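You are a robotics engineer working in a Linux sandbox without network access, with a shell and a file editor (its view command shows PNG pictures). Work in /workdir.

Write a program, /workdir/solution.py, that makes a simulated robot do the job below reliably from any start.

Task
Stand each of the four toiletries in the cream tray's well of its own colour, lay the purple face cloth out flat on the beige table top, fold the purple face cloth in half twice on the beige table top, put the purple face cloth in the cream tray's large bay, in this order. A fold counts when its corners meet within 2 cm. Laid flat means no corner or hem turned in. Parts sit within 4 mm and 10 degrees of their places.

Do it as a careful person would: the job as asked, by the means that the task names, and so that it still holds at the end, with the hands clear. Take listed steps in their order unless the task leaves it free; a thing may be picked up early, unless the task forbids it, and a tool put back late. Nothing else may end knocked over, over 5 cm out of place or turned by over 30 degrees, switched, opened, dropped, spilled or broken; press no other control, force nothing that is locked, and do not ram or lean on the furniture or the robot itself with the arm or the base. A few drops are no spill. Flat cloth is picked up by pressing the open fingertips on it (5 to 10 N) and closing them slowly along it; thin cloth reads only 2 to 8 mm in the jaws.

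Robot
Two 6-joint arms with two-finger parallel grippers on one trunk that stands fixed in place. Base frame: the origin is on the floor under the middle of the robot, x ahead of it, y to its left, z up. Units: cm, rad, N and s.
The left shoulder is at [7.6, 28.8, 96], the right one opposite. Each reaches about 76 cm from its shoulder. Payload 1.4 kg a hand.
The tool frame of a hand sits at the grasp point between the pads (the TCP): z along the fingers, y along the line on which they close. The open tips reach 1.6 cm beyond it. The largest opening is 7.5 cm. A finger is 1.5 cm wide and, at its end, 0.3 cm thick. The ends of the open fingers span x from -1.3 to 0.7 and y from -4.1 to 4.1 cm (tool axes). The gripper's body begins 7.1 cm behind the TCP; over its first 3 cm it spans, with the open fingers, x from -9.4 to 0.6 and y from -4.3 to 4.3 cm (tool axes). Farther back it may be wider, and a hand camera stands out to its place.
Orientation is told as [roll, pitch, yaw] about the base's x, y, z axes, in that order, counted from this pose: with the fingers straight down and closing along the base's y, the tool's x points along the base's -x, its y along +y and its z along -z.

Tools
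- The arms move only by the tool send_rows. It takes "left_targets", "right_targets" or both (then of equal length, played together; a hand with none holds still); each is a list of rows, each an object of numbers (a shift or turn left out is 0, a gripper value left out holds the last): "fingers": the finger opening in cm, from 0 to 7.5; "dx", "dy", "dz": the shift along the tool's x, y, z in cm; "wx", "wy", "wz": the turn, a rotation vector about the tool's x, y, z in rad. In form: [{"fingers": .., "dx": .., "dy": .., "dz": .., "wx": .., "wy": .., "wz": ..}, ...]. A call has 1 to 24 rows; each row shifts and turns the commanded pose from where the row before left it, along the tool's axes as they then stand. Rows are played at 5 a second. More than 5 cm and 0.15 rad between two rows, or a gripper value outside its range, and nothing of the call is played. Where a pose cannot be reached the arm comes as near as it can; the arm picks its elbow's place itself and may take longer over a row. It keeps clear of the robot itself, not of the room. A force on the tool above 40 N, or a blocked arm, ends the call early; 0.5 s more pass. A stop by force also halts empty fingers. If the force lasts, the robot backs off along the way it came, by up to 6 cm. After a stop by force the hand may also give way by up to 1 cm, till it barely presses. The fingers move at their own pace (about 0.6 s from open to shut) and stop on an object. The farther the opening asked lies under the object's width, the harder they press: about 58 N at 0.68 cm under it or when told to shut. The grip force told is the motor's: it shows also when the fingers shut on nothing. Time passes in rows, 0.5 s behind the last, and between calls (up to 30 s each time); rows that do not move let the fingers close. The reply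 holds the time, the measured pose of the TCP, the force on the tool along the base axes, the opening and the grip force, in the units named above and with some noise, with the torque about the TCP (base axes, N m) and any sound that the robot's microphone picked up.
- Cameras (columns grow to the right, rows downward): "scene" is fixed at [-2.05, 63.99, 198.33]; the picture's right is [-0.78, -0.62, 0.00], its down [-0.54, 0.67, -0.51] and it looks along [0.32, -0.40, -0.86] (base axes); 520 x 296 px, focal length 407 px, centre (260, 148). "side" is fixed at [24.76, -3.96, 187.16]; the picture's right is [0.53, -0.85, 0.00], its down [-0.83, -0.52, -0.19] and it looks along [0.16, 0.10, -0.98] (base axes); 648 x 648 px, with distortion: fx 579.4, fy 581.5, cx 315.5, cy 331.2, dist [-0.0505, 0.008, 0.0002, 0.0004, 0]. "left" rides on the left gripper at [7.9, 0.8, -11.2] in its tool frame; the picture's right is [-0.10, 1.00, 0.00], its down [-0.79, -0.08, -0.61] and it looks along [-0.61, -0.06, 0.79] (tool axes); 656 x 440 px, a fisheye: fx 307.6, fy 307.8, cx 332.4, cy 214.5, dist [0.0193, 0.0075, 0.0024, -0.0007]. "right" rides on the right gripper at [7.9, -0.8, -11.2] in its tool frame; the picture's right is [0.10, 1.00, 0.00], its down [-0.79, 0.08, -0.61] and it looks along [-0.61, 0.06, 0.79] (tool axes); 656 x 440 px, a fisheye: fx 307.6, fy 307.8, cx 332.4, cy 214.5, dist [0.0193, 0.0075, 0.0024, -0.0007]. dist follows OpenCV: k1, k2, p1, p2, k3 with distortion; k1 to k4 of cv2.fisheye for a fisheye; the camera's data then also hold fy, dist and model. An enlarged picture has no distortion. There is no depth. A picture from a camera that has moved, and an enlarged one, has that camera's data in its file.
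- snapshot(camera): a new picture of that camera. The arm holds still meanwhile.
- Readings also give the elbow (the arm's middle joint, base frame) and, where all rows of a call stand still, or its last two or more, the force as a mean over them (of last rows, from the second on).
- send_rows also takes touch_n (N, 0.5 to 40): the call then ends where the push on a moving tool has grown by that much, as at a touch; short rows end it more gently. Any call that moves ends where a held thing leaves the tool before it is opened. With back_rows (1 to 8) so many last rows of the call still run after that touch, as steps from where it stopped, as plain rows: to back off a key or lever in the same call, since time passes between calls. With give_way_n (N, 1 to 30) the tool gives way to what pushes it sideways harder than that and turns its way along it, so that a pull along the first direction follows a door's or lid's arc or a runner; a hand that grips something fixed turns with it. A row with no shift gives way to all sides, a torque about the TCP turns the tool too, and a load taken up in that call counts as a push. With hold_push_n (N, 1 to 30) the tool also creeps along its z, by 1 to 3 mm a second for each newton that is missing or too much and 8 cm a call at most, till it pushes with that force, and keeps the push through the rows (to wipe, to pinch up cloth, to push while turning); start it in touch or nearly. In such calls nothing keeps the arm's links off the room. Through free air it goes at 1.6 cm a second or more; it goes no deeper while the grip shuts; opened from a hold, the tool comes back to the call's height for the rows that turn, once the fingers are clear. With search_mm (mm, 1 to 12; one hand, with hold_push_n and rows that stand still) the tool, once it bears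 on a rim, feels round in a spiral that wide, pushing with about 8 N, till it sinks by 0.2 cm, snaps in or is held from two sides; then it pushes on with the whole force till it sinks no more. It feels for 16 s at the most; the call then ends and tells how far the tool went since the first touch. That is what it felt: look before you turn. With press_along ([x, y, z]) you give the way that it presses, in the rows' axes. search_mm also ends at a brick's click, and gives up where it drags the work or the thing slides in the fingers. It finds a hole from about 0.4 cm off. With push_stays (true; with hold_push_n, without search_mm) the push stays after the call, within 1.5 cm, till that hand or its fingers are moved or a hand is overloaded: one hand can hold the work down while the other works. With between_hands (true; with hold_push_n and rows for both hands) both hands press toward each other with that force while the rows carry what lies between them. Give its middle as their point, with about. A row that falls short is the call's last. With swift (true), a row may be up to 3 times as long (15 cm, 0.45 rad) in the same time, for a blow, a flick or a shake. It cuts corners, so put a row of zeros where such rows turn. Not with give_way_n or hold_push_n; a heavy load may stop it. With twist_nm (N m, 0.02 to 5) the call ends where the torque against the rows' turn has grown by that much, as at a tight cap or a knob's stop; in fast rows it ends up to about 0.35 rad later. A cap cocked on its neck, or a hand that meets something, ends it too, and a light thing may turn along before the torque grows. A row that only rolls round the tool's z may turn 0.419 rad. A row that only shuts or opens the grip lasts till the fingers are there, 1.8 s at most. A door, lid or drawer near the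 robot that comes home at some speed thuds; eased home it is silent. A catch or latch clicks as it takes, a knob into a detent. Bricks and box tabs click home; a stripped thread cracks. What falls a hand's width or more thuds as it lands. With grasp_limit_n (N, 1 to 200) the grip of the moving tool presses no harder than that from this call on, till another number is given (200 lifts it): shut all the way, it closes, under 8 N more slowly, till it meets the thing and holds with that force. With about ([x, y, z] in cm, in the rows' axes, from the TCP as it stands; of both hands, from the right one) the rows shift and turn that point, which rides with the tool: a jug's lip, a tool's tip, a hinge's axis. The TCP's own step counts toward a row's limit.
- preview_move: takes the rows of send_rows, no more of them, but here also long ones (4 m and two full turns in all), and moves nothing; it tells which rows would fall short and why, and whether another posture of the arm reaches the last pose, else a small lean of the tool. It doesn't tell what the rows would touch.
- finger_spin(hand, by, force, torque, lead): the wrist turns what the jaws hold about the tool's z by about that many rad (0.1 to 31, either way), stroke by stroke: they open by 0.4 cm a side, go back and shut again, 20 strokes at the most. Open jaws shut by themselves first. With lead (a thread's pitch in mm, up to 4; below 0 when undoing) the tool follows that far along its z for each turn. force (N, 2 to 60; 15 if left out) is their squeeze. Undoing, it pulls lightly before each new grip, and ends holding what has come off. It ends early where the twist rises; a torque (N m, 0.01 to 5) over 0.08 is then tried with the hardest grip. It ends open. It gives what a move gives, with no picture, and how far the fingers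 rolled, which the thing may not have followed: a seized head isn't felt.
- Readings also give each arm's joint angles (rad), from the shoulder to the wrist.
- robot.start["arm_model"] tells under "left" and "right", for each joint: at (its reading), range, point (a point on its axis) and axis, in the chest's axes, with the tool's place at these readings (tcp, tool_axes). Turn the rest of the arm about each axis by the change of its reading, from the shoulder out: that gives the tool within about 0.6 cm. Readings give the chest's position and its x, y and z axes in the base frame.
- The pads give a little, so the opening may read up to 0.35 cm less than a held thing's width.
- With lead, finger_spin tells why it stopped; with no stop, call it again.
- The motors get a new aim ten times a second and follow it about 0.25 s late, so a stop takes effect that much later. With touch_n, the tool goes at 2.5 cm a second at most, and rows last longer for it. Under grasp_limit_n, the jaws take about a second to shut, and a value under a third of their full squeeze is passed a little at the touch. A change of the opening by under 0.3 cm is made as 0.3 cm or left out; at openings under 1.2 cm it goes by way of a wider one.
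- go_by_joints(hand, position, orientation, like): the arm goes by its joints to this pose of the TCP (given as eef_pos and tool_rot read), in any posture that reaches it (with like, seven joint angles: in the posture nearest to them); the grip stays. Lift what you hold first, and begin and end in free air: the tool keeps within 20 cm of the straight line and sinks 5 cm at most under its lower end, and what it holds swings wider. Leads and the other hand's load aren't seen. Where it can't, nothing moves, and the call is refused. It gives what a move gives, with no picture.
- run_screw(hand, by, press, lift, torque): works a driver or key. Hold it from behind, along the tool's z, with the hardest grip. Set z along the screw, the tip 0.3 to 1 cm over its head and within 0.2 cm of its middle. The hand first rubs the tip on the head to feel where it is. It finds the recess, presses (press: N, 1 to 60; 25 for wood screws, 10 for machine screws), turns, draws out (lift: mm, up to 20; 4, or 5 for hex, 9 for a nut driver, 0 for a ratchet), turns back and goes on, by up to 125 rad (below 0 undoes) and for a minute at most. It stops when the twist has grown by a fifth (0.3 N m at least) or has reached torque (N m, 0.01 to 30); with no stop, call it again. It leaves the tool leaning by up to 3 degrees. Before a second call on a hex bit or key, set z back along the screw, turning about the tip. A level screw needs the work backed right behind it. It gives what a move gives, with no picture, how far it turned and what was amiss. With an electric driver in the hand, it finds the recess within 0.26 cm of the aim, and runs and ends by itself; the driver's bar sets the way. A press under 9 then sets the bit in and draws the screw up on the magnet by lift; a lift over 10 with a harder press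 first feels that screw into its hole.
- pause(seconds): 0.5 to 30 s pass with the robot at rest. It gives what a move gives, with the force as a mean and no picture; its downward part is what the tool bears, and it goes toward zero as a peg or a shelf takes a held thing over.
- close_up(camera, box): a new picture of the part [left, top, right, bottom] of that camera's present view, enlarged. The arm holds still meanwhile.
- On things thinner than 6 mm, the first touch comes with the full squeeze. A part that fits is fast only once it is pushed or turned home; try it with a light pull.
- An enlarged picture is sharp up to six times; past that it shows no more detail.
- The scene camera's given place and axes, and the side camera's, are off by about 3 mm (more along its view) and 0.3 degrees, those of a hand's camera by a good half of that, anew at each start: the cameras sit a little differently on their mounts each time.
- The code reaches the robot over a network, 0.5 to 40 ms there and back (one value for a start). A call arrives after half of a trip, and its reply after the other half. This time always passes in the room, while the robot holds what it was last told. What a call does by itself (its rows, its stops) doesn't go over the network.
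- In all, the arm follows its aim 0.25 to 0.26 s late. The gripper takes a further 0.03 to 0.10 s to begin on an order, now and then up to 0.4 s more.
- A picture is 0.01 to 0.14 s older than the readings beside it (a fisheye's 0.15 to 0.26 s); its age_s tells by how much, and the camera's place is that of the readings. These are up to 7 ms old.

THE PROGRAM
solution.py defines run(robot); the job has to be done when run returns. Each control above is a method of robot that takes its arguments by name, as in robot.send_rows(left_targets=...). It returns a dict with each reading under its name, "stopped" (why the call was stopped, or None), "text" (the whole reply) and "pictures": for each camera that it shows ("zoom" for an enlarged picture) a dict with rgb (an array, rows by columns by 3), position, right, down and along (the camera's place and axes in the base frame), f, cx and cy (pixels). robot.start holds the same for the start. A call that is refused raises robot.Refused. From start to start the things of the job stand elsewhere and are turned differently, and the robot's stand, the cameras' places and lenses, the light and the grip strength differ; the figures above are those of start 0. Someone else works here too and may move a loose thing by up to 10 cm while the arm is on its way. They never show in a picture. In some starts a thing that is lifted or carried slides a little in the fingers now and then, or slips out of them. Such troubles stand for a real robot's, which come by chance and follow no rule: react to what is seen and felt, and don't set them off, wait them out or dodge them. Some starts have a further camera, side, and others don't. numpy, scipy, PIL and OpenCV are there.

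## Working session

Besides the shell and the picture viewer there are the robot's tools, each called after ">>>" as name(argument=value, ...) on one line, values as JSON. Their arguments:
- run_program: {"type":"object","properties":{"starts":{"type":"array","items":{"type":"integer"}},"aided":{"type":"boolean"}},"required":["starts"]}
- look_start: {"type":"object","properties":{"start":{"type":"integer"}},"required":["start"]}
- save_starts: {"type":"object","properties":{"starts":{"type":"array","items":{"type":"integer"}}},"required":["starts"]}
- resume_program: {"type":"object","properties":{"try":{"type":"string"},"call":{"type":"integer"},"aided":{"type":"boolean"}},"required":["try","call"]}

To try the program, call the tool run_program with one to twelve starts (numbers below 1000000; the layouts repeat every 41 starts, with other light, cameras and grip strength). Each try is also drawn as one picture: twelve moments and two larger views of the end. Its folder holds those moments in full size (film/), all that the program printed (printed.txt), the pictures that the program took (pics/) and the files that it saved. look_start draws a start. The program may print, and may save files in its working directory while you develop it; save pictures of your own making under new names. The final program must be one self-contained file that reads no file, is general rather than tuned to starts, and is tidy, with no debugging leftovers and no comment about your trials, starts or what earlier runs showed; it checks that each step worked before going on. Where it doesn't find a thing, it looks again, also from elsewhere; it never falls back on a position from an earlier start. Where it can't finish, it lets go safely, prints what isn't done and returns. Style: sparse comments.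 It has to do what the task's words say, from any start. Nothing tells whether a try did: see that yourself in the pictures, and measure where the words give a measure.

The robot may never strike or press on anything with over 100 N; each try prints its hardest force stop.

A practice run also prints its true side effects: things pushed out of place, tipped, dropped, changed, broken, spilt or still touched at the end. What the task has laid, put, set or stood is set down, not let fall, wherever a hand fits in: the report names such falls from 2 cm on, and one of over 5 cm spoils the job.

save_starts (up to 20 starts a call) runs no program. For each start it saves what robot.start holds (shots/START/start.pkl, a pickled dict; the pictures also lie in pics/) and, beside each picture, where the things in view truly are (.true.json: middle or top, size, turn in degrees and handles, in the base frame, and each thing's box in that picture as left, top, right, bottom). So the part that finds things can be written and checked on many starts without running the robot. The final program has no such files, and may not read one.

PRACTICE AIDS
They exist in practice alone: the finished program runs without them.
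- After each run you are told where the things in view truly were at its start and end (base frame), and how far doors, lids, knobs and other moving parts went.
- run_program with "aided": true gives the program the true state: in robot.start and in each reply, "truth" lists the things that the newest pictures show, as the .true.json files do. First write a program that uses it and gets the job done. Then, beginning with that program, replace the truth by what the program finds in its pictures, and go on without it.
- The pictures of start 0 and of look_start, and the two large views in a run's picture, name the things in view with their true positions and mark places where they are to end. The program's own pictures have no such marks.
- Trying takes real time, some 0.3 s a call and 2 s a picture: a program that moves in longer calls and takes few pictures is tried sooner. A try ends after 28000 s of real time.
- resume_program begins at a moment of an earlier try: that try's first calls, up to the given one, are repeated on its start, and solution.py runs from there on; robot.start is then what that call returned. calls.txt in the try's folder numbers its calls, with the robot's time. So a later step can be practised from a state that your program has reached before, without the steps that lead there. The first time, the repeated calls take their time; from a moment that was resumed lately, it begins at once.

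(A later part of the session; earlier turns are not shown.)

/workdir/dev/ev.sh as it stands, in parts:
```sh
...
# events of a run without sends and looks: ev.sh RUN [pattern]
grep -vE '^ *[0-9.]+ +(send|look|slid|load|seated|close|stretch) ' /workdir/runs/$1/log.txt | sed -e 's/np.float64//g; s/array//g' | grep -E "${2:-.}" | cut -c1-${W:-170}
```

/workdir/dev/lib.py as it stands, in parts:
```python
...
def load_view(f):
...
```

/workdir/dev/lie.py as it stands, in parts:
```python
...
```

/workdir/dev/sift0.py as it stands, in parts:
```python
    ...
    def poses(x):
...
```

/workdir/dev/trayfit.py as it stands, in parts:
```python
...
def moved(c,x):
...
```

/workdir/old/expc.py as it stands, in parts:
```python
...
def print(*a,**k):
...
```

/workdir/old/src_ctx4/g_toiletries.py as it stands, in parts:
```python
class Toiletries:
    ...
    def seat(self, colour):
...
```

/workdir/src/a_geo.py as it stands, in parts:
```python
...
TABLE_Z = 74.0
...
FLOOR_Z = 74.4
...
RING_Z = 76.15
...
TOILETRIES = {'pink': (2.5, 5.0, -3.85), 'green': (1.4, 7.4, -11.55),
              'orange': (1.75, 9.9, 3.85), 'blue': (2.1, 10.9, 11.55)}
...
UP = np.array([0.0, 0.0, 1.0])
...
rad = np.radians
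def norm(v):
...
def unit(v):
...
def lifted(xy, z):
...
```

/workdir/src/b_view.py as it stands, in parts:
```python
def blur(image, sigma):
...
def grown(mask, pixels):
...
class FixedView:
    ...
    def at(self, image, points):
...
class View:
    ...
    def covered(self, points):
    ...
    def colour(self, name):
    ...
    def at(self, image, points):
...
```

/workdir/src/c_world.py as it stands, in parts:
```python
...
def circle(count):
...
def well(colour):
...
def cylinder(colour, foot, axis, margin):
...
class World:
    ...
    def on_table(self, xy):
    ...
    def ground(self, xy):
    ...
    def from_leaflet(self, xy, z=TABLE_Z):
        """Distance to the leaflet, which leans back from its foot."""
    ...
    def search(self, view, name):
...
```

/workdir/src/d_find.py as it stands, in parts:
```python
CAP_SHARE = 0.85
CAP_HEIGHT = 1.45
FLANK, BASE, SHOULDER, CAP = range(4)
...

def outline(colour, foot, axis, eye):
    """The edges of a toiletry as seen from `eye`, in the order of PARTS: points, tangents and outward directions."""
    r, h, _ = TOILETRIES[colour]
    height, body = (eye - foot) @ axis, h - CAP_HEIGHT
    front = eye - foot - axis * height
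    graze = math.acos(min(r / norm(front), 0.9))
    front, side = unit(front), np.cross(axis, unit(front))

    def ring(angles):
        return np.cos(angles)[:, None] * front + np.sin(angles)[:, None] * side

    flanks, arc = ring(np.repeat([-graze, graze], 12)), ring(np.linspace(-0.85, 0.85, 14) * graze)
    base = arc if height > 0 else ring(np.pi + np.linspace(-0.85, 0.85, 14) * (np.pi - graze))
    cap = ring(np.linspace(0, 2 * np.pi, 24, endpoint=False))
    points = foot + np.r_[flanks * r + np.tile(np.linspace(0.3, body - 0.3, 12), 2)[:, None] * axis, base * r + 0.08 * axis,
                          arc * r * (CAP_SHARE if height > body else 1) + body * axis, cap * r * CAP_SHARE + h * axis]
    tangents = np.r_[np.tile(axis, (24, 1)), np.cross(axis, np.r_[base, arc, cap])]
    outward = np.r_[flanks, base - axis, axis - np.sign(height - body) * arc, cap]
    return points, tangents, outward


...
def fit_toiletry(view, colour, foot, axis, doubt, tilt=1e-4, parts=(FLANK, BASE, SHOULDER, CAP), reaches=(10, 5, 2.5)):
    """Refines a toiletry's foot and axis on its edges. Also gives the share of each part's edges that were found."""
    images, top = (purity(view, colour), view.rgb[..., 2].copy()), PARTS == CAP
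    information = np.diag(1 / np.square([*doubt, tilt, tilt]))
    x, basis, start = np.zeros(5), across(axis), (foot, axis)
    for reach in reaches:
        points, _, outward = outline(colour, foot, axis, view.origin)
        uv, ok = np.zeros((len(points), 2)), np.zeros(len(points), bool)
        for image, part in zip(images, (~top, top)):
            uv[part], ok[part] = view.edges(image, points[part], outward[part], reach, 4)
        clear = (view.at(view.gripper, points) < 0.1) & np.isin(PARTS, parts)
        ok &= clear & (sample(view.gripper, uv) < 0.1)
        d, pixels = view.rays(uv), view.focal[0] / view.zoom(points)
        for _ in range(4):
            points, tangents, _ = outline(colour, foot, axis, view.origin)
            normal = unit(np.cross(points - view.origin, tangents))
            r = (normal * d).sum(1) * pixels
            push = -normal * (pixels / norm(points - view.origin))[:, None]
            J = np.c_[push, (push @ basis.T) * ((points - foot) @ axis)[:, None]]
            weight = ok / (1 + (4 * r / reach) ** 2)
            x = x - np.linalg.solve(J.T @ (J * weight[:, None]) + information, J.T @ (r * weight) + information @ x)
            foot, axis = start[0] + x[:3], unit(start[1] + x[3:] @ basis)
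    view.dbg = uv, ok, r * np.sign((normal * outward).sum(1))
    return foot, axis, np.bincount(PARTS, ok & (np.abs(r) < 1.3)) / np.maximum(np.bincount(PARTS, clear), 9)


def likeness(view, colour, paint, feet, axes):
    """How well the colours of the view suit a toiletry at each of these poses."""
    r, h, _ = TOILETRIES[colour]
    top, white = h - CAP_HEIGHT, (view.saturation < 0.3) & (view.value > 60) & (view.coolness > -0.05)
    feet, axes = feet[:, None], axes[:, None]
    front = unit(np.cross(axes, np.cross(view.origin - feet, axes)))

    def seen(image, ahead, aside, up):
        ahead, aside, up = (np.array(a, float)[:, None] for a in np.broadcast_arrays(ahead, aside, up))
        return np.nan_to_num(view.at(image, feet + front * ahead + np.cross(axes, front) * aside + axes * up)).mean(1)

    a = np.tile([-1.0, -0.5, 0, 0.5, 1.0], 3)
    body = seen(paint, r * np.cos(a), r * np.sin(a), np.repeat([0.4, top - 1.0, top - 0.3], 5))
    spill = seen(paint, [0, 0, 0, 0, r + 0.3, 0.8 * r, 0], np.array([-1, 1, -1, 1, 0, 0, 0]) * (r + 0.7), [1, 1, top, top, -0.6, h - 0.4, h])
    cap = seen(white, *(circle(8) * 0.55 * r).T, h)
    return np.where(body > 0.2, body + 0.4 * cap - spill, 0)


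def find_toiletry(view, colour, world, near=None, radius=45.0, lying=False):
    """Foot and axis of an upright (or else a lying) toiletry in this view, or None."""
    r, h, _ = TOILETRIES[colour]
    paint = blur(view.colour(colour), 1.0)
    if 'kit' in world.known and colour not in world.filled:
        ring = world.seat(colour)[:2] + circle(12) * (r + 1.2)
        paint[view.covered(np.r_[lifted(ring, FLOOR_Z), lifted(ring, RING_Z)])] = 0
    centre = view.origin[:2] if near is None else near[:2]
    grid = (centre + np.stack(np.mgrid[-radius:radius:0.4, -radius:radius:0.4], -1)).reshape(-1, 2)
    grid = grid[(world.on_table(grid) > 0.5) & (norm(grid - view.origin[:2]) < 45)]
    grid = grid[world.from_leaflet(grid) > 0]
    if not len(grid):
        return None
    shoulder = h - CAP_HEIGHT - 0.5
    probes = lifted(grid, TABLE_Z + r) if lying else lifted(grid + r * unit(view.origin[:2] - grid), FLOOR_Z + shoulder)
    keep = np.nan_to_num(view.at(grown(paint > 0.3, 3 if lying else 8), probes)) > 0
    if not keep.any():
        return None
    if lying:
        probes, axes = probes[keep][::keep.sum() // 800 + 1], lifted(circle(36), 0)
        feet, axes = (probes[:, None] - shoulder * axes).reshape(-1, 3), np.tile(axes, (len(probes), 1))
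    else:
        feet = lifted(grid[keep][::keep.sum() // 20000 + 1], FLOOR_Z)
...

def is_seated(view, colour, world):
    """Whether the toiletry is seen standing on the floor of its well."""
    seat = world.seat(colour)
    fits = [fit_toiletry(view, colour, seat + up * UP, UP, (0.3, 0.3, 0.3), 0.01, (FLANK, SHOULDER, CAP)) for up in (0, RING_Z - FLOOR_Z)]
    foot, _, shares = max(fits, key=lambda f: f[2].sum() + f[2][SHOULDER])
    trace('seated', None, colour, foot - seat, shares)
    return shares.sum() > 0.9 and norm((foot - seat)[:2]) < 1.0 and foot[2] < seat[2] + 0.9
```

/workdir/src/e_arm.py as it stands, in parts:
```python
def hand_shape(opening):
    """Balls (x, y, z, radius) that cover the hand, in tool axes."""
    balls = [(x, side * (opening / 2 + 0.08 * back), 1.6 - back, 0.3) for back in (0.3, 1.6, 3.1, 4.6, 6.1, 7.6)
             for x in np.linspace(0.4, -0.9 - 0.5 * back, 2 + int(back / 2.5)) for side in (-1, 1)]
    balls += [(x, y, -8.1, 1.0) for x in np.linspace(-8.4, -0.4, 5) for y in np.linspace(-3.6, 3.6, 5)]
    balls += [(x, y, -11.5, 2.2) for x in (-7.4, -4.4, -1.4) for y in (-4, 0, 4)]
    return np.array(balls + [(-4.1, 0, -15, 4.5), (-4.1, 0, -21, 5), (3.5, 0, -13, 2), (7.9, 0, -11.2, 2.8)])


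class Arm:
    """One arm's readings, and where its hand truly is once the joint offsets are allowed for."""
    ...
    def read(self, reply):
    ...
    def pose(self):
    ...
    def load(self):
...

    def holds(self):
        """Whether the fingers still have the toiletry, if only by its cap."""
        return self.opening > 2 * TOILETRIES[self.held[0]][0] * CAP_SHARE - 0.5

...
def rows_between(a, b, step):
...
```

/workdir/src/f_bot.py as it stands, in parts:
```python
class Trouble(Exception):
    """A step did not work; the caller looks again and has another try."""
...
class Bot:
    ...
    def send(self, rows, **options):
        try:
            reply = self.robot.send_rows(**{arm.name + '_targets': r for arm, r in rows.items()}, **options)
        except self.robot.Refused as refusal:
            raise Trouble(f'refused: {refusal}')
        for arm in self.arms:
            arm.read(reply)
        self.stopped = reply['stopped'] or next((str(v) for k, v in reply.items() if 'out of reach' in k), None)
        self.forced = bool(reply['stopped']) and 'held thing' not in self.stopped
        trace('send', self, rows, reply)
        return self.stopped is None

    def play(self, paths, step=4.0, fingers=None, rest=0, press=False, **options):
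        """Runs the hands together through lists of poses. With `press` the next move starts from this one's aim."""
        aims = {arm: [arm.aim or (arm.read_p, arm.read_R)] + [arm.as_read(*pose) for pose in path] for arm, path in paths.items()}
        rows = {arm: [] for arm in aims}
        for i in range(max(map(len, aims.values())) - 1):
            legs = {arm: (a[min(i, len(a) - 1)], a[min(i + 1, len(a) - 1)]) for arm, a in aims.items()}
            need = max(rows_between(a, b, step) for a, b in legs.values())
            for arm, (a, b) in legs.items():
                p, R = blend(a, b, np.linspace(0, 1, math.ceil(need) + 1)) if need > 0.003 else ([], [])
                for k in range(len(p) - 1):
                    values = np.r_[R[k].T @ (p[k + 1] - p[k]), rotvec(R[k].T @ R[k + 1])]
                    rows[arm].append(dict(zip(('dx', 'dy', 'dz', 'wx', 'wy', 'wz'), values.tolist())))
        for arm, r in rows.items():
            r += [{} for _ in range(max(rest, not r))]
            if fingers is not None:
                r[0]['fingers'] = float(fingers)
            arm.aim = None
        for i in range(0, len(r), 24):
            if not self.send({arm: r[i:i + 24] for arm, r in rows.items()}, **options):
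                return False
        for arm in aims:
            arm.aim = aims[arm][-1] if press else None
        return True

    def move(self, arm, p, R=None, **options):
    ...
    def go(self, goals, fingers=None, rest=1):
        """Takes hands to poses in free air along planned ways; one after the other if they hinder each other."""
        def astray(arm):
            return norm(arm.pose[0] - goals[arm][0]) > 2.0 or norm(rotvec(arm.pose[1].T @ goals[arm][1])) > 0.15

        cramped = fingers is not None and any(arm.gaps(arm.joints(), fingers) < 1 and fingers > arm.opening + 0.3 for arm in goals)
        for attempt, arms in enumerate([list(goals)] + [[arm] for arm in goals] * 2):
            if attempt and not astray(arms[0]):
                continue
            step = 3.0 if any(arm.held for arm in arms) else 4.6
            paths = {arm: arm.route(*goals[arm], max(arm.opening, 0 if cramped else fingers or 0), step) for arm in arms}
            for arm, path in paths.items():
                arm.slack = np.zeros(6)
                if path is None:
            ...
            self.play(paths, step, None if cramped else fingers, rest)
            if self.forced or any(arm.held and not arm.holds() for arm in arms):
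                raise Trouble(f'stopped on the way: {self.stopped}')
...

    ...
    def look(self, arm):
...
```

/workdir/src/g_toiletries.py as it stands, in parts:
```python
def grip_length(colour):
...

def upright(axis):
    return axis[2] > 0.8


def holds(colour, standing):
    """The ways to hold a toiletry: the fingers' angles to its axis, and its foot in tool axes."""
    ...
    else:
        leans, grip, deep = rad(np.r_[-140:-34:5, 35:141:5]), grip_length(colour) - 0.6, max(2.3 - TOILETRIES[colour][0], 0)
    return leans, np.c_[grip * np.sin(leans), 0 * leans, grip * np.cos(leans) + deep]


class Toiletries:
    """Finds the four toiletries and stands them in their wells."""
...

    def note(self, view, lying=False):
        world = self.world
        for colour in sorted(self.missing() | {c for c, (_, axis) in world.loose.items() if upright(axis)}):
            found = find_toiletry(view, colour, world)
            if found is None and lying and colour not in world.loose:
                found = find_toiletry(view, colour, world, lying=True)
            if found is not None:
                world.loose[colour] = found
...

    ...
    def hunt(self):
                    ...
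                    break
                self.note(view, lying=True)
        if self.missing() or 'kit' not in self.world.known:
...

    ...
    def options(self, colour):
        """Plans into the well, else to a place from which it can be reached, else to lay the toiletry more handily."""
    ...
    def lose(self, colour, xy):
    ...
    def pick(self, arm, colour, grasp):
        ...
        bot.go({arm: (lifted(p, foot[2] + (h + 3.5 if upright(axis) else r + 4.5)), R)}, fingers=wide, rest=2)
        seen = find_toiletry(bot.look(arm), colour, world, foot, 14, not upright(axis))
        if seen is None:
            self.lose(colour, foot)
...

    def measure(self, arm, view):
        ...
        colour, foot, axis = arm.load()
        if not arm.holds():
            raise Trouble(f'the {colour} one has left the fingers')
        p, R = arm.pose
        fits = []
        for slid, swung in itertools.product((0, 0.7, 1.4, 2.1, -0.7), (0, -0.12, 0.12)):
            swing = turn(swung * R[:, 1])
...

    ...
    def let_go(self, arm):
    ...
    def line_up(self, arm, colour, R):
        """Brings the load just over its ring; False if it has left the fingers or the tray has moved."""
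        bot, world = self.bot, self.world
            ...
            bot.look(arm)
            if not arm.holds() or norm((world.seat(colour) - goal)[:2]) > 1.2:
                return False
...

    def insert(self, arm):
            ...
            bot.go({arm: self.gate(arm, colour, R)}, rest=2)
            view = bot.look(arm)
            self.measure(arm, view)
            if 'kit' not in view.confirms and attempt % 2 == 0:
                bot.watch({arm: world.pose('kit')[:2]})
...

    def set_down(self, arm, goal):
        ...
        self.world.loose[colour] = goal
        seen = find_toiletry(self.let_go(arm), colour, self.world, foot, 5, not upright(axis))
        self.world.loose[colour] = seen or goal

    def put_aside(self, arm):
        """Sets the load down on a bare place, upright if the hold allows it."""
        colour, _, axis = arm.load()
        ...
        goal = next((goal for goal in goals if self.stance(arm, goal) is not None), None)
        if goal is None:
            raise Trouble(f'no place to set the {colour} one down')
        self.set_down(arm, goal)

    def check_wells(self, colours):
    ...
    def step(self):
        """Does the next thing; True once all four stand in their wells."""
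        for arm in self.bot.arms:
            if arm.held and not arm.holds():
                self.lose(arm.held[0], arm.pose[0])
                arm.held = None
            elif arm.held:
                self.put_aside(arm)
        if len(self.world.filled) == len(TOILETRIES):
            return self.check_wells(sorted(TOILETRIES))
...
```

View /workdir/view/m.png

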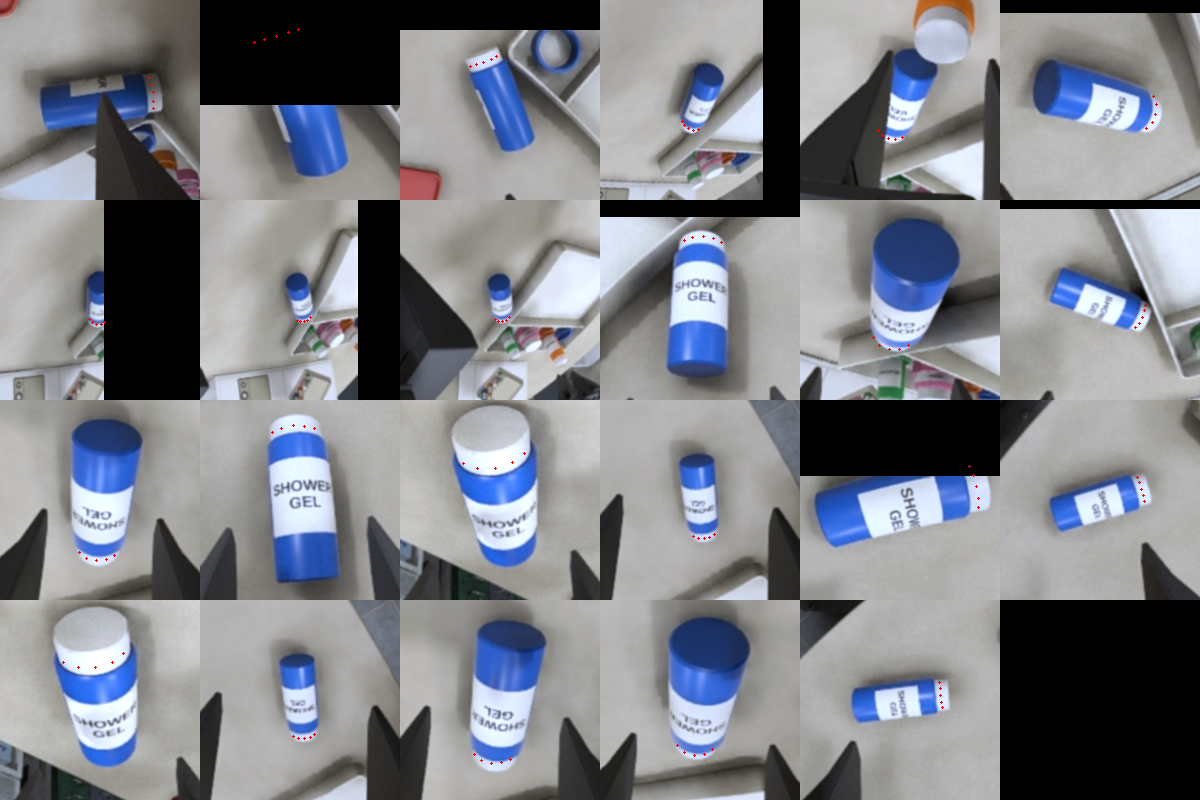

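```bash
cd /workdir && export OMP_NUM_THREADS=1 && python3 - <<'E'
import re
s=open('src/d_find.py').read()
old=s[s.index('def likeness'):s.index('def is_seated')]
new='''def likeness(view, colour, paint, feet, axes):
    """How well the colours of the view suit a toiletry at each of these poses, all upright or all lying."""
    r, h, _ = TOILETRIES[colour]
    top, lying = h - CAP_HEIGHT, not upright(axes[0])
    white = (view.saturation < 0.3) & (view.value > 60) & (view.coolness > (0.06 if lying else -0.05))
    feet, axes = feet[:, None], axes[:, None]
    front = unit(np.cross(axes, np.cross(view.origin - feet, axes)))
    rim = np.sign(((view.origin - feet) * axes).sum(-1))

    def seen(image, ahead, aside, up):
        ahead, aside, up = (np.array(a, float)[..., None] for a in np.broadcast_arrays(ahead, aside, up))
        return np.nan_to_num(view.at(image, feet + front * ahead + np.cross(axes, front) * aside + axes * up)).mean(1)

    a = np.tile([-1.0, -0.5, 0, 0.5, 1.0], 3)
    body = seen(paint, r * np.cos(a), r * np.sin(a), np.repeat([0.4, 0.7 if lying else top - 1.0, top - 0.3], 5))
    ahead = np.array([0, 0, 0, 0, 0, 0.8 * r, 0]) + rim * [0, 0, 0, 0, r + 0.3, 0, 0]
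    spill = seen(paint, ahead, np.array([-1, 1, -1, 1, 0, 0, 0]) * (r + 0.7), [1, 1, top, top, -0.6, h - 0.4, h + lying])
    cap = 1.5 * seen(white, CAP_SHARE * r * np.cos(a), CAP_SHARE * r * np.sin(a), h - 0.5) if lying else seen(white, *(circle(8) * 0.55 * r).T, h)
    return np.where(body > 0.2, body + 0.4 * cap - spill, 0)


def paint_of(view, colour, world):
    """Where the view shows this colour, apart from the empty well."""
    paint = blur(view.colour(colour), 1.0)
    if 'kit' in world.known and colour not in world.filled:
        ring = world.seat(colour)[:2] + circle(12) * (TOILETRIES[colour][0] + 1.2)
        paint[view.covered(np.r_[lifted(ring, FLOOR_Z), lifted(ring, RING_Z)])] = 0
    return paint


def find_toiletry(view, colour, world, near=None, radius=45.0, lying=False):
    """Foot and axis of an upright (or else a lying) toiletry in this view, or None."""
    (r, h, _), paint = TOILETRIES[colour], paint_of(view, colour, world)
    centre = view.origin[:2] if near is None else near[:2]
    grid = (centre + np.stack(np.mgrid[-radius:radius:0.4, -radius:radius:0.4], -1)).reshape(-1, 2)
    grid = grid[(world.on_table(grid) > 0.5) & (norm(grid - view.origin[:2]) < 45)]
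    grid = grid[world.from_leaflet(grid) > 0]
    if not len(grid):
        return None
    shoulder = h - CAP_HEIGHT - 0.5
    probes = lifted(grid, TABLE_Z + r) if lying else lifted(grid + r * unit(view.origin[:2] - grid), FLOOR_Z + shoulder)
    keep = np.nan_to_num(view.at(grown(paint > 0.3, 3 if lying else 8), probes)) > 0
    if not keep.any():
        return None
    if lying:
        probes, axes = probes[keep][::keep.sum() // 800 + 1], lifted(circle(36), 0)
        feet, axes = (probes[:, None] - 0.5 * axes).reshape(-1, 3), np.tile(axes, (len(probes), 1))
    else:
        feet = lifted(grid[keep][::keep.sum() // 20000 + 1], FLOOR_Z)
        axes = np.tile(UP, (len(feet), 1))
    score, fits = likeness(view, colour, paint, feet, axes), []
    for _ in range(8 if lying else 3):
        k = score.argmax()
        if score[k] < 0.55:
            break
        start = lifted(feet[k], world.ground(feet[k]) + r * lying)
        foot, axis, shares = fit_toiletry(view, colour, start, axes[k], (1.0, 1.0, 0.2), 0.08 if lying else 0.005)
        if shares[:CAP].sum() > 0.9 and shares.sum() > 1.5:
            suits = 4 * likeness(view, colour, paint, foot[None], axis[None])[0] if lying else score[k]
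            fits.append((shares.sum() + shares[FLANK] + suits, foot, axis))
        score[(norm(feet - feet[k]) < 2) & (axes @ axes[k] > 0.9)] = 0
    if not fits:
        return None
    _, foot, axis = max(fits, key=lambda f: f[0])
    return (foot, axis) if lying else (foot + (axis - UP) * (h - 3), UP)


'''
s=s.replace(old,new).replace("    view.dbg = uv, ok, r * np.sign((normal * outward).sum(1))\n","")
s=s.replace('def outline(colour','''def upright(axis):
    return axis[2] > 0.8


def outline(colour''')
open('src/d_find.py','w').write(s)
g=open('src/g_toiletries.py').read()
g=g.replace('''def upright(axis):
    return axis[2] > 0.8


''','')
open('src/g_toiletries.py','w').write(g)
E
python3 dev/lie.py
```

```text
042_start45 27 None eye [-7.0, -20.0, 20.0] [None, None]
042_start45 28 None eye [-7.0, -4.0, 22.0] [None, [-0.0, 0.2, 160, 0.62, 0.2]]
042_start45 29 None eye [-10.0, -1.0, 33.0] [None, [-0.0, 0.2, 161, 1.55, 0.2]]
042_start45 30 None eye [-10.0, -1.0, 33.0] [None, [-0.0, 0.2, 161, 1.52, 0.2]]
042_start52 19 None eye [3.0, 16.0, 16.0] [None, None]
042_start52 20 None eye [2.0, 16.0, 13.0] [None, None]
042_start52 21 None eye [2.0, 16.0, 13.0] [None, None]
042_start52 22 None eye [2.0, 16.0, 13.0] [None, None]
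042_start52 23 None eye [2.0, 16.0, 17.0] [None, None]
042_start52 24 None eye [-14.0, -41.0, 22.0] [None, [0.4, 0.7, 39, 1.19, 0.2]]
042_start52 26 None eye [-17.0, -16.0, 21.0] [None, [0.6, 0.9, 40, 0.55, 0.2]]
042_start52 27 None eye [-20.0, -0.0, 18.0] [None, [0.4, 0.1, 36, 1.47, 0.2]]
042_start52 28 47 eye [-2.0, 24.0, 18.0] [None, None]
042_start52 29 47 eye [-4.0, 24.0, 14.0] [None, None]
042_start52 30 47 eye [-4.0, 24.0, 14.0] [None, None]
042_start52 31 47 eye [-4.0, 24.0, 14.0] [None, None]
042_start52 32 47 eye [-4.0, 24.0, 19.0] [None, None]
042_start52 33 47 eye [-20.0, -50.0, 23.0] [None, None]
042_start52 34 47 eye [-24.0, -50.0, 33.0] [None, None]
042_start52 35 47 eye [-26.0, -46.0, 34.0] [None, None]
042_start52 36 47 eye [-6.0, -9.0, 21.0] [None, [-0.4, -0.4, 48, 1.39, 0.2]]
042_start52 37 47 eye [-11.0, -14.0, 9.0] [None, [-0.2, 0.1, 47, 0.91, 0.2]]
042_start52 38 47 eye [-17.0, 7.0, 31.0] [None, [0.2, -0.1, 46, 1.44, 0.2]]
042_start52 44 61 eye [-7.0, -13.0, 16.0] [None, [0.0, 0.2, 61, 1.25, 0.2]]
042_start52 45 61 eye [-2.0, -5.0, 20.0] [None, [0.1, -0.1, 61, 1.53, 0.2]]
042_start52 46 61 eye [8.0, 13.0, 11.0] [None, [0.7, -0.2, 69, 1.12, 0.2]]
042_start52 47 61 eye [-11.0, -16.0, 34.0] [None, [0.1, 0.1, 61, 1.49, 0.2]]
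042_start52 48 61 eye [-11.0, 6.0, 18.0] [None, [0.1, 0.0, 59, 1.18, 0.2]]
042_start52 49 61 eye [-12.0, 7.0, 33.0] [None, [0.0, 0.0, 61, 1.52, 0.2]]
042_start52 50 61 eye [8.0, 13.0, 12.0] [None, [0.7, -0.2, 69, 1.09, 0.2]]
042_start52 51 61 eye [-11.0, -16.0, 34.0] [[-2.0, -3.3, 'up', 0.76, 0.1], [-0.0, 0.0, 61, 1.49, 0.2]]
042_start52 52 61 eye [-6.0, -12.0, 17.0] [None, [-0.0, 0.3, 61, 1.41, 0.2]]
042_start52 53 61 eye [-8.0, -15.0, 12.0] [None, [0.0, 0.2, 61, 1.08, 0.2]]
042_start52 54 61 eye [-10.0, 11.0, 33.0] [None, [0.0, 0.2, 61, 1.53, 0.2]]
042_start52 55 61 eye [8.0, 13.0, 12.0] [None, [0.6, -0.2, 68, 1.08, 0.2]]
042_start52 56 61 eye [-11.0, -16.0, 34.0] [[-2.0, -3.3, 'up', 0.79, 0.1], [0.0, 0.1, 61, 1.49, 0.2]]
042_start52 57 61 eye [-10.0, 6.0, 18.0] [None, [0.0, 0.0, 59, 1.17, 0.2]]
042_start52 58 61 eye [-12.0, 7.0, 33.0] [None, [0.0, -0.1, 60, 1.51, 0.2]]
```

```bash
cd /workdir && export OMP_NUM_THREADS=1 && cat > dev/lie3.py <<'E'
import sys; sys.path.insert(0,'dev')
from lib import *
NAMES = dict(blue='shower gel bottle', orange='shampoo bottle', pink='hand cream jar', green='deodorant stick')
rows=[]
for f in sorted(glob.glob('runs/042_*/v0[01]*.pkl'))[::2]:
    v,W,d=load_view(f)
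    for c,n in NAMES.items():
        t=d['T'].get(n)
        if not t or t['tilt']>3 or c in W.filled or (d['held'] and d['held'][0]==c) or v.colour(c).sum()<150 or t['foot_top_z'][0]>74.6: continue
        at=np.array(t['centre'][:2]); o=[]
        for lying in (False,True):
            g=find_toiletry(v,c,W,at,14,lying)
            o.append(0 if g is None else likeness(v,c,paint_of(v,c,W),g[0][None],g[1][None])[0])
        rows.append(o)
        if o[1]>o[0]-0.15 and o[1]>0: print(f[5:],c,np.round(o,2),(v.origin-np.r_[at,76]).round())
rows=np.array(rows); print(len(rows),(rows[:,0]>0).sum(),(rows[:,1]>0).sum(), np.percentile(rows[rows[:,0]>0,0],[5,25,50]))
E
python3 dev/lie3.py
```

```text
042_start57/v009.pkl orange [0.7  0.79] [-10.  10.  17.]
042_start69/v002.pkl blue [1.05 0.9 ] [-28.  15.  33.]
042_start69/v002.pkl pink [1.01 0.88] [-20.   8.  33.]
180 67 7 [0.71 0.96 1.04]
```

```bash
cd /workdir && grep -H " load " runs/0*/log.txt | sed -e 's/np.float64//g; s/array//g' | python3 -c "
import sys,re
n=0
for l in sys.stdin:
    m=re.search(r'moved \[(.*?)\]',l); n+=1
    v=[float(x) for x in m.group(1).split()]
    if max(map(abs,v))>0.5: print(l[5:200].strip().replace('/log.txt',''))
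print(n)"; grep -H "held thing left" runs/0*/log.txt | awk -F'[: ]+' '{print $1,$2}' | cut -c6- | tr '\n' ';'; grep -l " load " runs/0*/log.txt | wc -l
```

```text
017_start10:170.1  load blue off [0.05 0.23] z 77.72 tilt [4.63 0.11] moved [ 0.42  0.2  -0.85] share 0.64 true [-0.47  0.17] [78.7, 89.8] 1
017_start10:174.2  load blue off [0.54 0.05] z 76.41 tilt [-2.02 -0.83] moved [ 0.39  0.08 -0.54] share 0.68 true [-0.87 -0.03] [77.8, 89.0] 4
017_start11: 80.9  load pink off [-0.5  -0.06] z 75.78 tilt [1.18 1.  ] moved [-0.   -0.01 -0.55] share 0.31 true [-0.15 -0.02] [75.8, 81.2] 4
017_start28:282.9  load blue off [0.16 0.27] z 77.45 tilt [ 4.8  -0.05] moved [ 0.5   0.03 -0.78] share 0.65 true [-0.61  0.34] [78.5, 89.5] 1
017_start36:122.8  load orange off [-0.42 -0.44] z 75.8 tilt [0.87 5.17] moved [-0.28 -0.42 -0.77] share 0.41 true [-0.33  0.08] [76.7, 86.7] 0
042_start45:154.9  load blue off [  2.75 -19.8 ] z 77.64 tilt [-1.08  4.03] moved [-0.4  -0.45 -0.68] share [0.29 0.5  0.44 0.  ] true [  1.71 -21.25] [74.0, 86.3] 22
042_start52:418.1  load blue off [-22.23 -46.13] z 74.32 tilt [3.7  5.33] moved [-0.11 -0.18 -2.06] share [0.92 1.   0.   0.  ] true [-21.94 -45.93] [76.4, 87.4] 2
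290
011_start36/log.txt STOP;011_start37/log.txt STOP;011_start37/log.txt STOP;016_start5/log.txt 65.2;016_start5/log.txt 65.2;017_start12/log.txt 351.9;017_start12/log.txt 351.9;017_start28/log.txt 323.4;017_start28/log.txt 323.4;025_start5/log.txt 472.0;025_start6/log.txt 278.2;025_start6/log.txt 463.3;025_start6/log.txt 516.0;031_start6/log.txt 352.1;032_start6/log.txt 352.4;042_start45/log.txt 157.1;042_start51/log.txt 354.4;042_start69/log.txt 545.7;043_start10/log.txt 179.2;043_start11/log.txt 181.8;043_start11/log.txt 219.0;043_start47/log.txt 40.4;044_start76/log.txt 62.1;044_start93/log.txt 372.2;051_start76/log.txt 113.6;19
```

```bash
cd /workdir && export OMP_NUM_THREADS=1 && cp -r src old/src_ctx12 && python3 - <<'E'
def sub(f,*pairs):
    s=open(f).read()
    for a,b in pairs:
        assert s.count(a)==1,(f,a,s.count(a))
        s=s.replace(a,b)
    open(f,'w').write(s)

sub('src/d_find.py',('def is_seated(','''def sighting(view, colour, world, near=None, radius=45.0):
    """Foot and axis of a toiletry that may stand or lie, or None."""
    found = filter(None, (find_toiletry(view, colour, world, near, radius, lying) for lying in (False, True)))
    paint = paint_of(view, colour, world)
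    return max(found, key=lambda at: likeness(view, colour, paint, at[0][None], at[1][None])[0] + 0.2 * at[1][2], default=None)


def is_seated('''))
sub('src/e_arm.py',
('''for x in np.linspace(0.4, -0.9 - 0.5 * back, 2 + int(back / 2.5)) for side in (-1, 1)]''','''for x in np.linspace(0.4, -0.9 - 0.5 * back, 2 + int(back / 2.5)) for side in (-1, 0, 1)]'''),
('''"""Balls (x, y, z, radius) that cover the hand, in tool axes."""''','''"""Balls (x, y, z, radius) that cover the hand and the space that its fingers close over, in tool axes."""'''),
('''    def holds(self):
''','''    def notice_slide(self, opening_before):
        """Fingers that have closed further on their load have slid from its body to its cap."""
        if self.held and self.opening < opening_before - 0.3:
            colour, foot, axis = self.held
            self.held = colour, foot - axis * max(TOILETRIES[colour][1] + 0.5 + foot @ axis, 0), axis
            return True
        return False

    def holds(self):
'''))
sub('src/f_bot.py',
('''        for arm in self.arms:
            arm.read(reply)
        self.stopped = reply['stopped'] or next((str(v) for k, v in reply.items() if 'out of reach' in k), None)
        self.forced = bool(reply['stopped']) and 'held thing' not in self.stopped
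        trace('send', self, rows, reply)
''','''        openings = [arm.opening for arm in self.arms]
        for arm in self.arms:
            arm.read(reply)
        self.stopped = reply['stopped'] or next((str(v) for k, v in reply.items() if 'out of reach' in k), None)
        self.forced = bool(reply['stopped']) and 'held thing' not in self.stopped
        trace('send', self, rows, reply)
        if any([arm.notice_slide(opening) for arm, opening in zip(self.arms, openings)]):
            raise Trouble('the load has slid in the fingers')
'''),
('''        """Runs the hands together through lists of poses. With `press` the next move starts from this one's aim."""''',
 '''        """Runs the hands together through lists of poses, with one opening or one for each pose.
        With `press` the next move starts from this one's aim."""'''),
('''        rows = {arm: [] for arm in aims}
''','''        rows, firsts = {arm: [] for arm in aims}, []
'''),
('''            need = max(rows_between(a, b, step) for a, b in legs.values())
''','''            need = max(rows_between(a, b, step) for a, b in legs.values())
            firsts.append(max(map(len, rows.values())))
'''),
('''            if fingers is not None:
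                r[0]['fingers'] = float(fingers)
''','''            for k, opening in zip(firsts, [] if fingers is None else np.atleast_1d(fingers)):
                r[min(k, len(r) - 1)]['fingers'] = float(opening)
'''),
('''            if self.forced or any(arm.held and not arm.holds() for arm in arms):''','''            if self.forced:'''),
)
sub('src/g_toiletries.py',
('''        leans, grip, deep = rad(np.r_[-140:-34:5, 35:141:5]), grip_length(colour) - 0.6, max(2.3 - TOILETRIES[colour][0], 0)
''','''        r, h, _ = TOILETRIES[colour]
        leans, grip = (a.ravel() for a in np.meshgrid(rad(np.r_[-140:-34:5, 35:141:5]), [grip_length(colour) - 0.6, 0.45 * h, 1.8]))
        deep = max(2.3 - r, 0)
'''),
('''    def note(self, view, lying=False):
''','''    def note(self, view, may_lie=False):
'''),
('''            found = find_toiletry(view, colour, world)
            if found is None and lying and colour not in world.loose:
                found = find_toiletry(view, colour, world, lying=True)
''','''            found = (sighting if may_lie and colour not in world.loose else find_toiletry)(view, colour, world)
'''),
('self.note(view, lying=True)','self.note(view, may_lie=True)'),
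('''        seen = find_toiletry(bot.look(arm), colour, world, foot, 14, not upright(axis))
''','''        view = bot.look(arm)
        seen = find_toiletry(view, colour, world, foot, 14, not upright(axis)) or sighting(view, colour, world, foot, 20)
'''),
('(0, -0.12, 0.12))','(0, -0.12, 0.12, -0.3, 0.3))'),
('''        seen = find_toiletry(self.let_go(arm), colour, self.world, foot, 5, not upright(axis))
        self.world.loose[colour] = seen or goal
''','''        view = self.let_go(arm)
        seen = find_toiletry(view, colour, self.world, foot, 5, not upright(axis)) or sighting(view, colour, self.world, foot, 20)
        self.world.loose[colour] = seen or goal
'''),
('''        if goal is None:
            raise Trouble(f'no place to set the {colour} one down')
        self.set_down(arm, goal)
''','''        self.failures[colour, 'aside'] += 1
        if goal is not None and self.failures[colour, 'aside'] % 3:
            return self.set_down(arm, goal)
        hull = cylinder(*arm.load(), 0)
        drop = hull[:, 2].min() - self.world.ground(hull.mean(0))
        self.bot.move(arm, arm.pose[0] - (drop + 0.3) * UP, step=1.0, rest=1, touch_n=12)
        self.lose(colour, arm.pose[0])
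        self.let_go(arm)

    def free_hands(self):
        for arm in self.bot.arms:
            if arm.held and arm.holds():
                self.put_aside(arm)
            elif arm.held:
                self.lose(arm.held[0], arm.pose[0])
                arm.held = None
        return True
'''),
('''"""Sets the load down on a bare place, upright if the hold allows it."""''','''"""Sets the load down on a bare place, upright if the hold allows it; failing that, where it is."""'''),
('''        for arm in self.bot.arms:
            if arm.held and not arm.holds():
                self.lose(arm.held[0], arm.pose[0])
                arm.held = None
            elif arm.held:
                self.put_aside(arm)
        if len(self.world.filled)''','''        self.free_hands()
        if len(self.world.filled)'''),
('''        if not arm.holds():
            raise Trouble(f'the {colour} one has left the fingers')
        p, R = arm.pose''','''        p, R = arm.pose'''),
('''"""Brings the load just over its ring; False if it has left the fingers or the tray has moved."""''','''"""Brings the load just over its ring; False if the tray has moved."""'''),
('if not arm.holds() or norm((world.seat(colour) - goal)[:2]) > 1.2:','if norm((world.seat(colour) - goal)[:2]) > 1.2:'),
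)
E
cat > /tmp/o.py <<'E'
import sys; sys.path.insert(0,'dev')
from lib import *
def trace(*a): pass
v,W,d=load_view('runs/042_start45/v029.pkl')
start=pickle.load(open('shots/4/start.pkl','rb'))
class B: pass
bot=B(); bot.world=W; bot.left,bot.right=bot.arms=[Arm(n,start,W) for n in('left','right')]
W.loose={'blue':sighting(v,'blue',W)}; print(W.loose)
T=Toiletries(bot); t=time.time()
for c,goal,grasp,arm in sorted(T.options('blue'),key=lambda o:o[0])[:4]: print(round(c,2),goal,arm.name,grasp[0],np.degrees(np.arccos(-grasp[1][2,2])))
print(time.time()-t)
E
python3 /tmp/o.py; cat dev/fake.py | head -70
```

```text
{'blue': (array([39.94, 15.27, 75.99]), array([-0.95,  0.32,  0.02]))}
7.67 (array([35.,  6., 74.]), array([0., 0., 1.])) left [38.09 15.89 76.17] 48.59495945721231
7.75 (array([41.,  6., 74.]), array([0., 0., 1.])) left [38.09 15.89 76.17] 48.59495945721231
7.75 (array([41.,  0., 74.]), array([0., 0., 1.])) left [38.09 15.89 76.17] 48.59495945721231
7.75 (array([35.,  0., 74.]), array([0., 0., 1.])) left [38.09 15.89 76.17] 48.59495945721231
1.1883971691131592
# kinematic stand-in: no pictures, world from a saved layout; for testing the planners
exec(open('/workdir/dev/lib.py').read())
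def trace(*a):pass
LL=pickle.load(open('/workdir/dev/layouts.pkl','rb'))
N=dict(blue='shower gel bottle',orange='shampoo bottle',pink='hand cream jar',green='deodorant stick')
from cam0 import load as load_start
class Fake:
    class Refused(Exception):pass
    def __init__(s,k):
        s.start,s.T=load_start(k);s.r=dict(s.start);s.r['stopped']=None;s.A={n:Arm(n,s.start,World([60,25])) for n in('left','right')};s.t=0;s.n=0
    def send_rows(s,**k):
        for n,a in s.A.items():
            rows=k.get(n+'_targets')
            if not rows:continue
            assert len(rows)<=24
            a.read(s.r);p,R=a.read_p,a.read_R
            for r in rows:
                d=np.array([r.get(x,0.) for x in('dx','dy','dz')]);w=np.array([r.get(x,0.) for x in('wx','wy','wz')]);assert norm(d)<=5 and norm(w)<=.15
                p=p+R@d;R=R@turn(w)
                if 'fingers' in r:s.r[n+'_opening']=r['fingers']
            q,m=a.kin.inverse(p,R);assert m>-.02,(n,p,m)
            s.r[n+'_eef_pos']=p;s.r[n+'_tool_rot']=Rotation.from_matrix(R@DOWN).as_euler('xyz');s.r[n+'_joint angles']=np.insert(q,2,0);L=len(rows)
        s.t+=L*.2+.5;s.n+=1;return s.r
def setup(k):
    rb=Fake(k);bot=Bot(rb);W=bot.world;l=LL[k%41];W.put('table',[*l['table'][:2],0]);W.put('kit',[*l['tray'][:2],rad(l['tray'][2])]);W.put('red',[*l['red'][:2],rad(l['red'][2])])
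    W.leaflet=np.r_[l['leaf'][:2],rad(l['leaf'][2])];red=W.pose('red')
    for c,o in zip(('blue','orange','pink','green'),((4,4),(-4,4),(-4,-4),(4,-4))): W.loose[c]=lifted(placed(red,o),74.4),UP
    play=bot.play
    def unpressed(*a,**k):k['press']=False;return play(*a,**k)
    bot.play=unpressed
    return rb,bot,l
class V:confirms={'kit','red'}
if __name__=='__main__':
  for k in map(int,sys.argv[1:]) if sys.argv[1:] else range(41):
    rb,bot,l=setup(k);W=bot.world;job=Toiletries(bot);job.note=lambda v:None;bot.look=lambda a:V;job.measure=lambda *a:None;job.has_slid=lambda *a:False;t0=time.time()
    C=np.array(l['cloth'])[:,:2];job.cloth=np.array([a+(b-a)*t for a in C for b in C for t in(0,.25,.5)])
    find_toiletry=lambda v,c,w,f,r,ly:w.loose[c];is_seated=lambda *a:True
    g0=bot.grip
    def grip(arms,o,rest=1):
        g0(arms,o,rest)
        if rest==3: arms[0].opening=rb.r[arms[0].name+'_opening']=(o+.9)/CAP_SHARE-.1
    bot.grip=grip;out=[]
    def trace(kind,b,*a):
        if kind=='carry':out.append(a[0][0]+a[1][0].upper()+'%d'%a[4]+('' if norm(a[2]-W.seat(a[0]))<1 else str(a[2][:2].astype(int))))
        if kind=='trouble':out.append('TROUBLE '+str(a[0]))
    try:
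        job.survey()
        for _ in range(10):
            if job.step():break
        bot.park(*bot.arms)
    except Trouble as e: out.append('TROUBLE '+str(e))
    print(k,' '.join(out),round(rb.t),rb.n,'%.0fs'%(time.time()-t0),flush=True)
```

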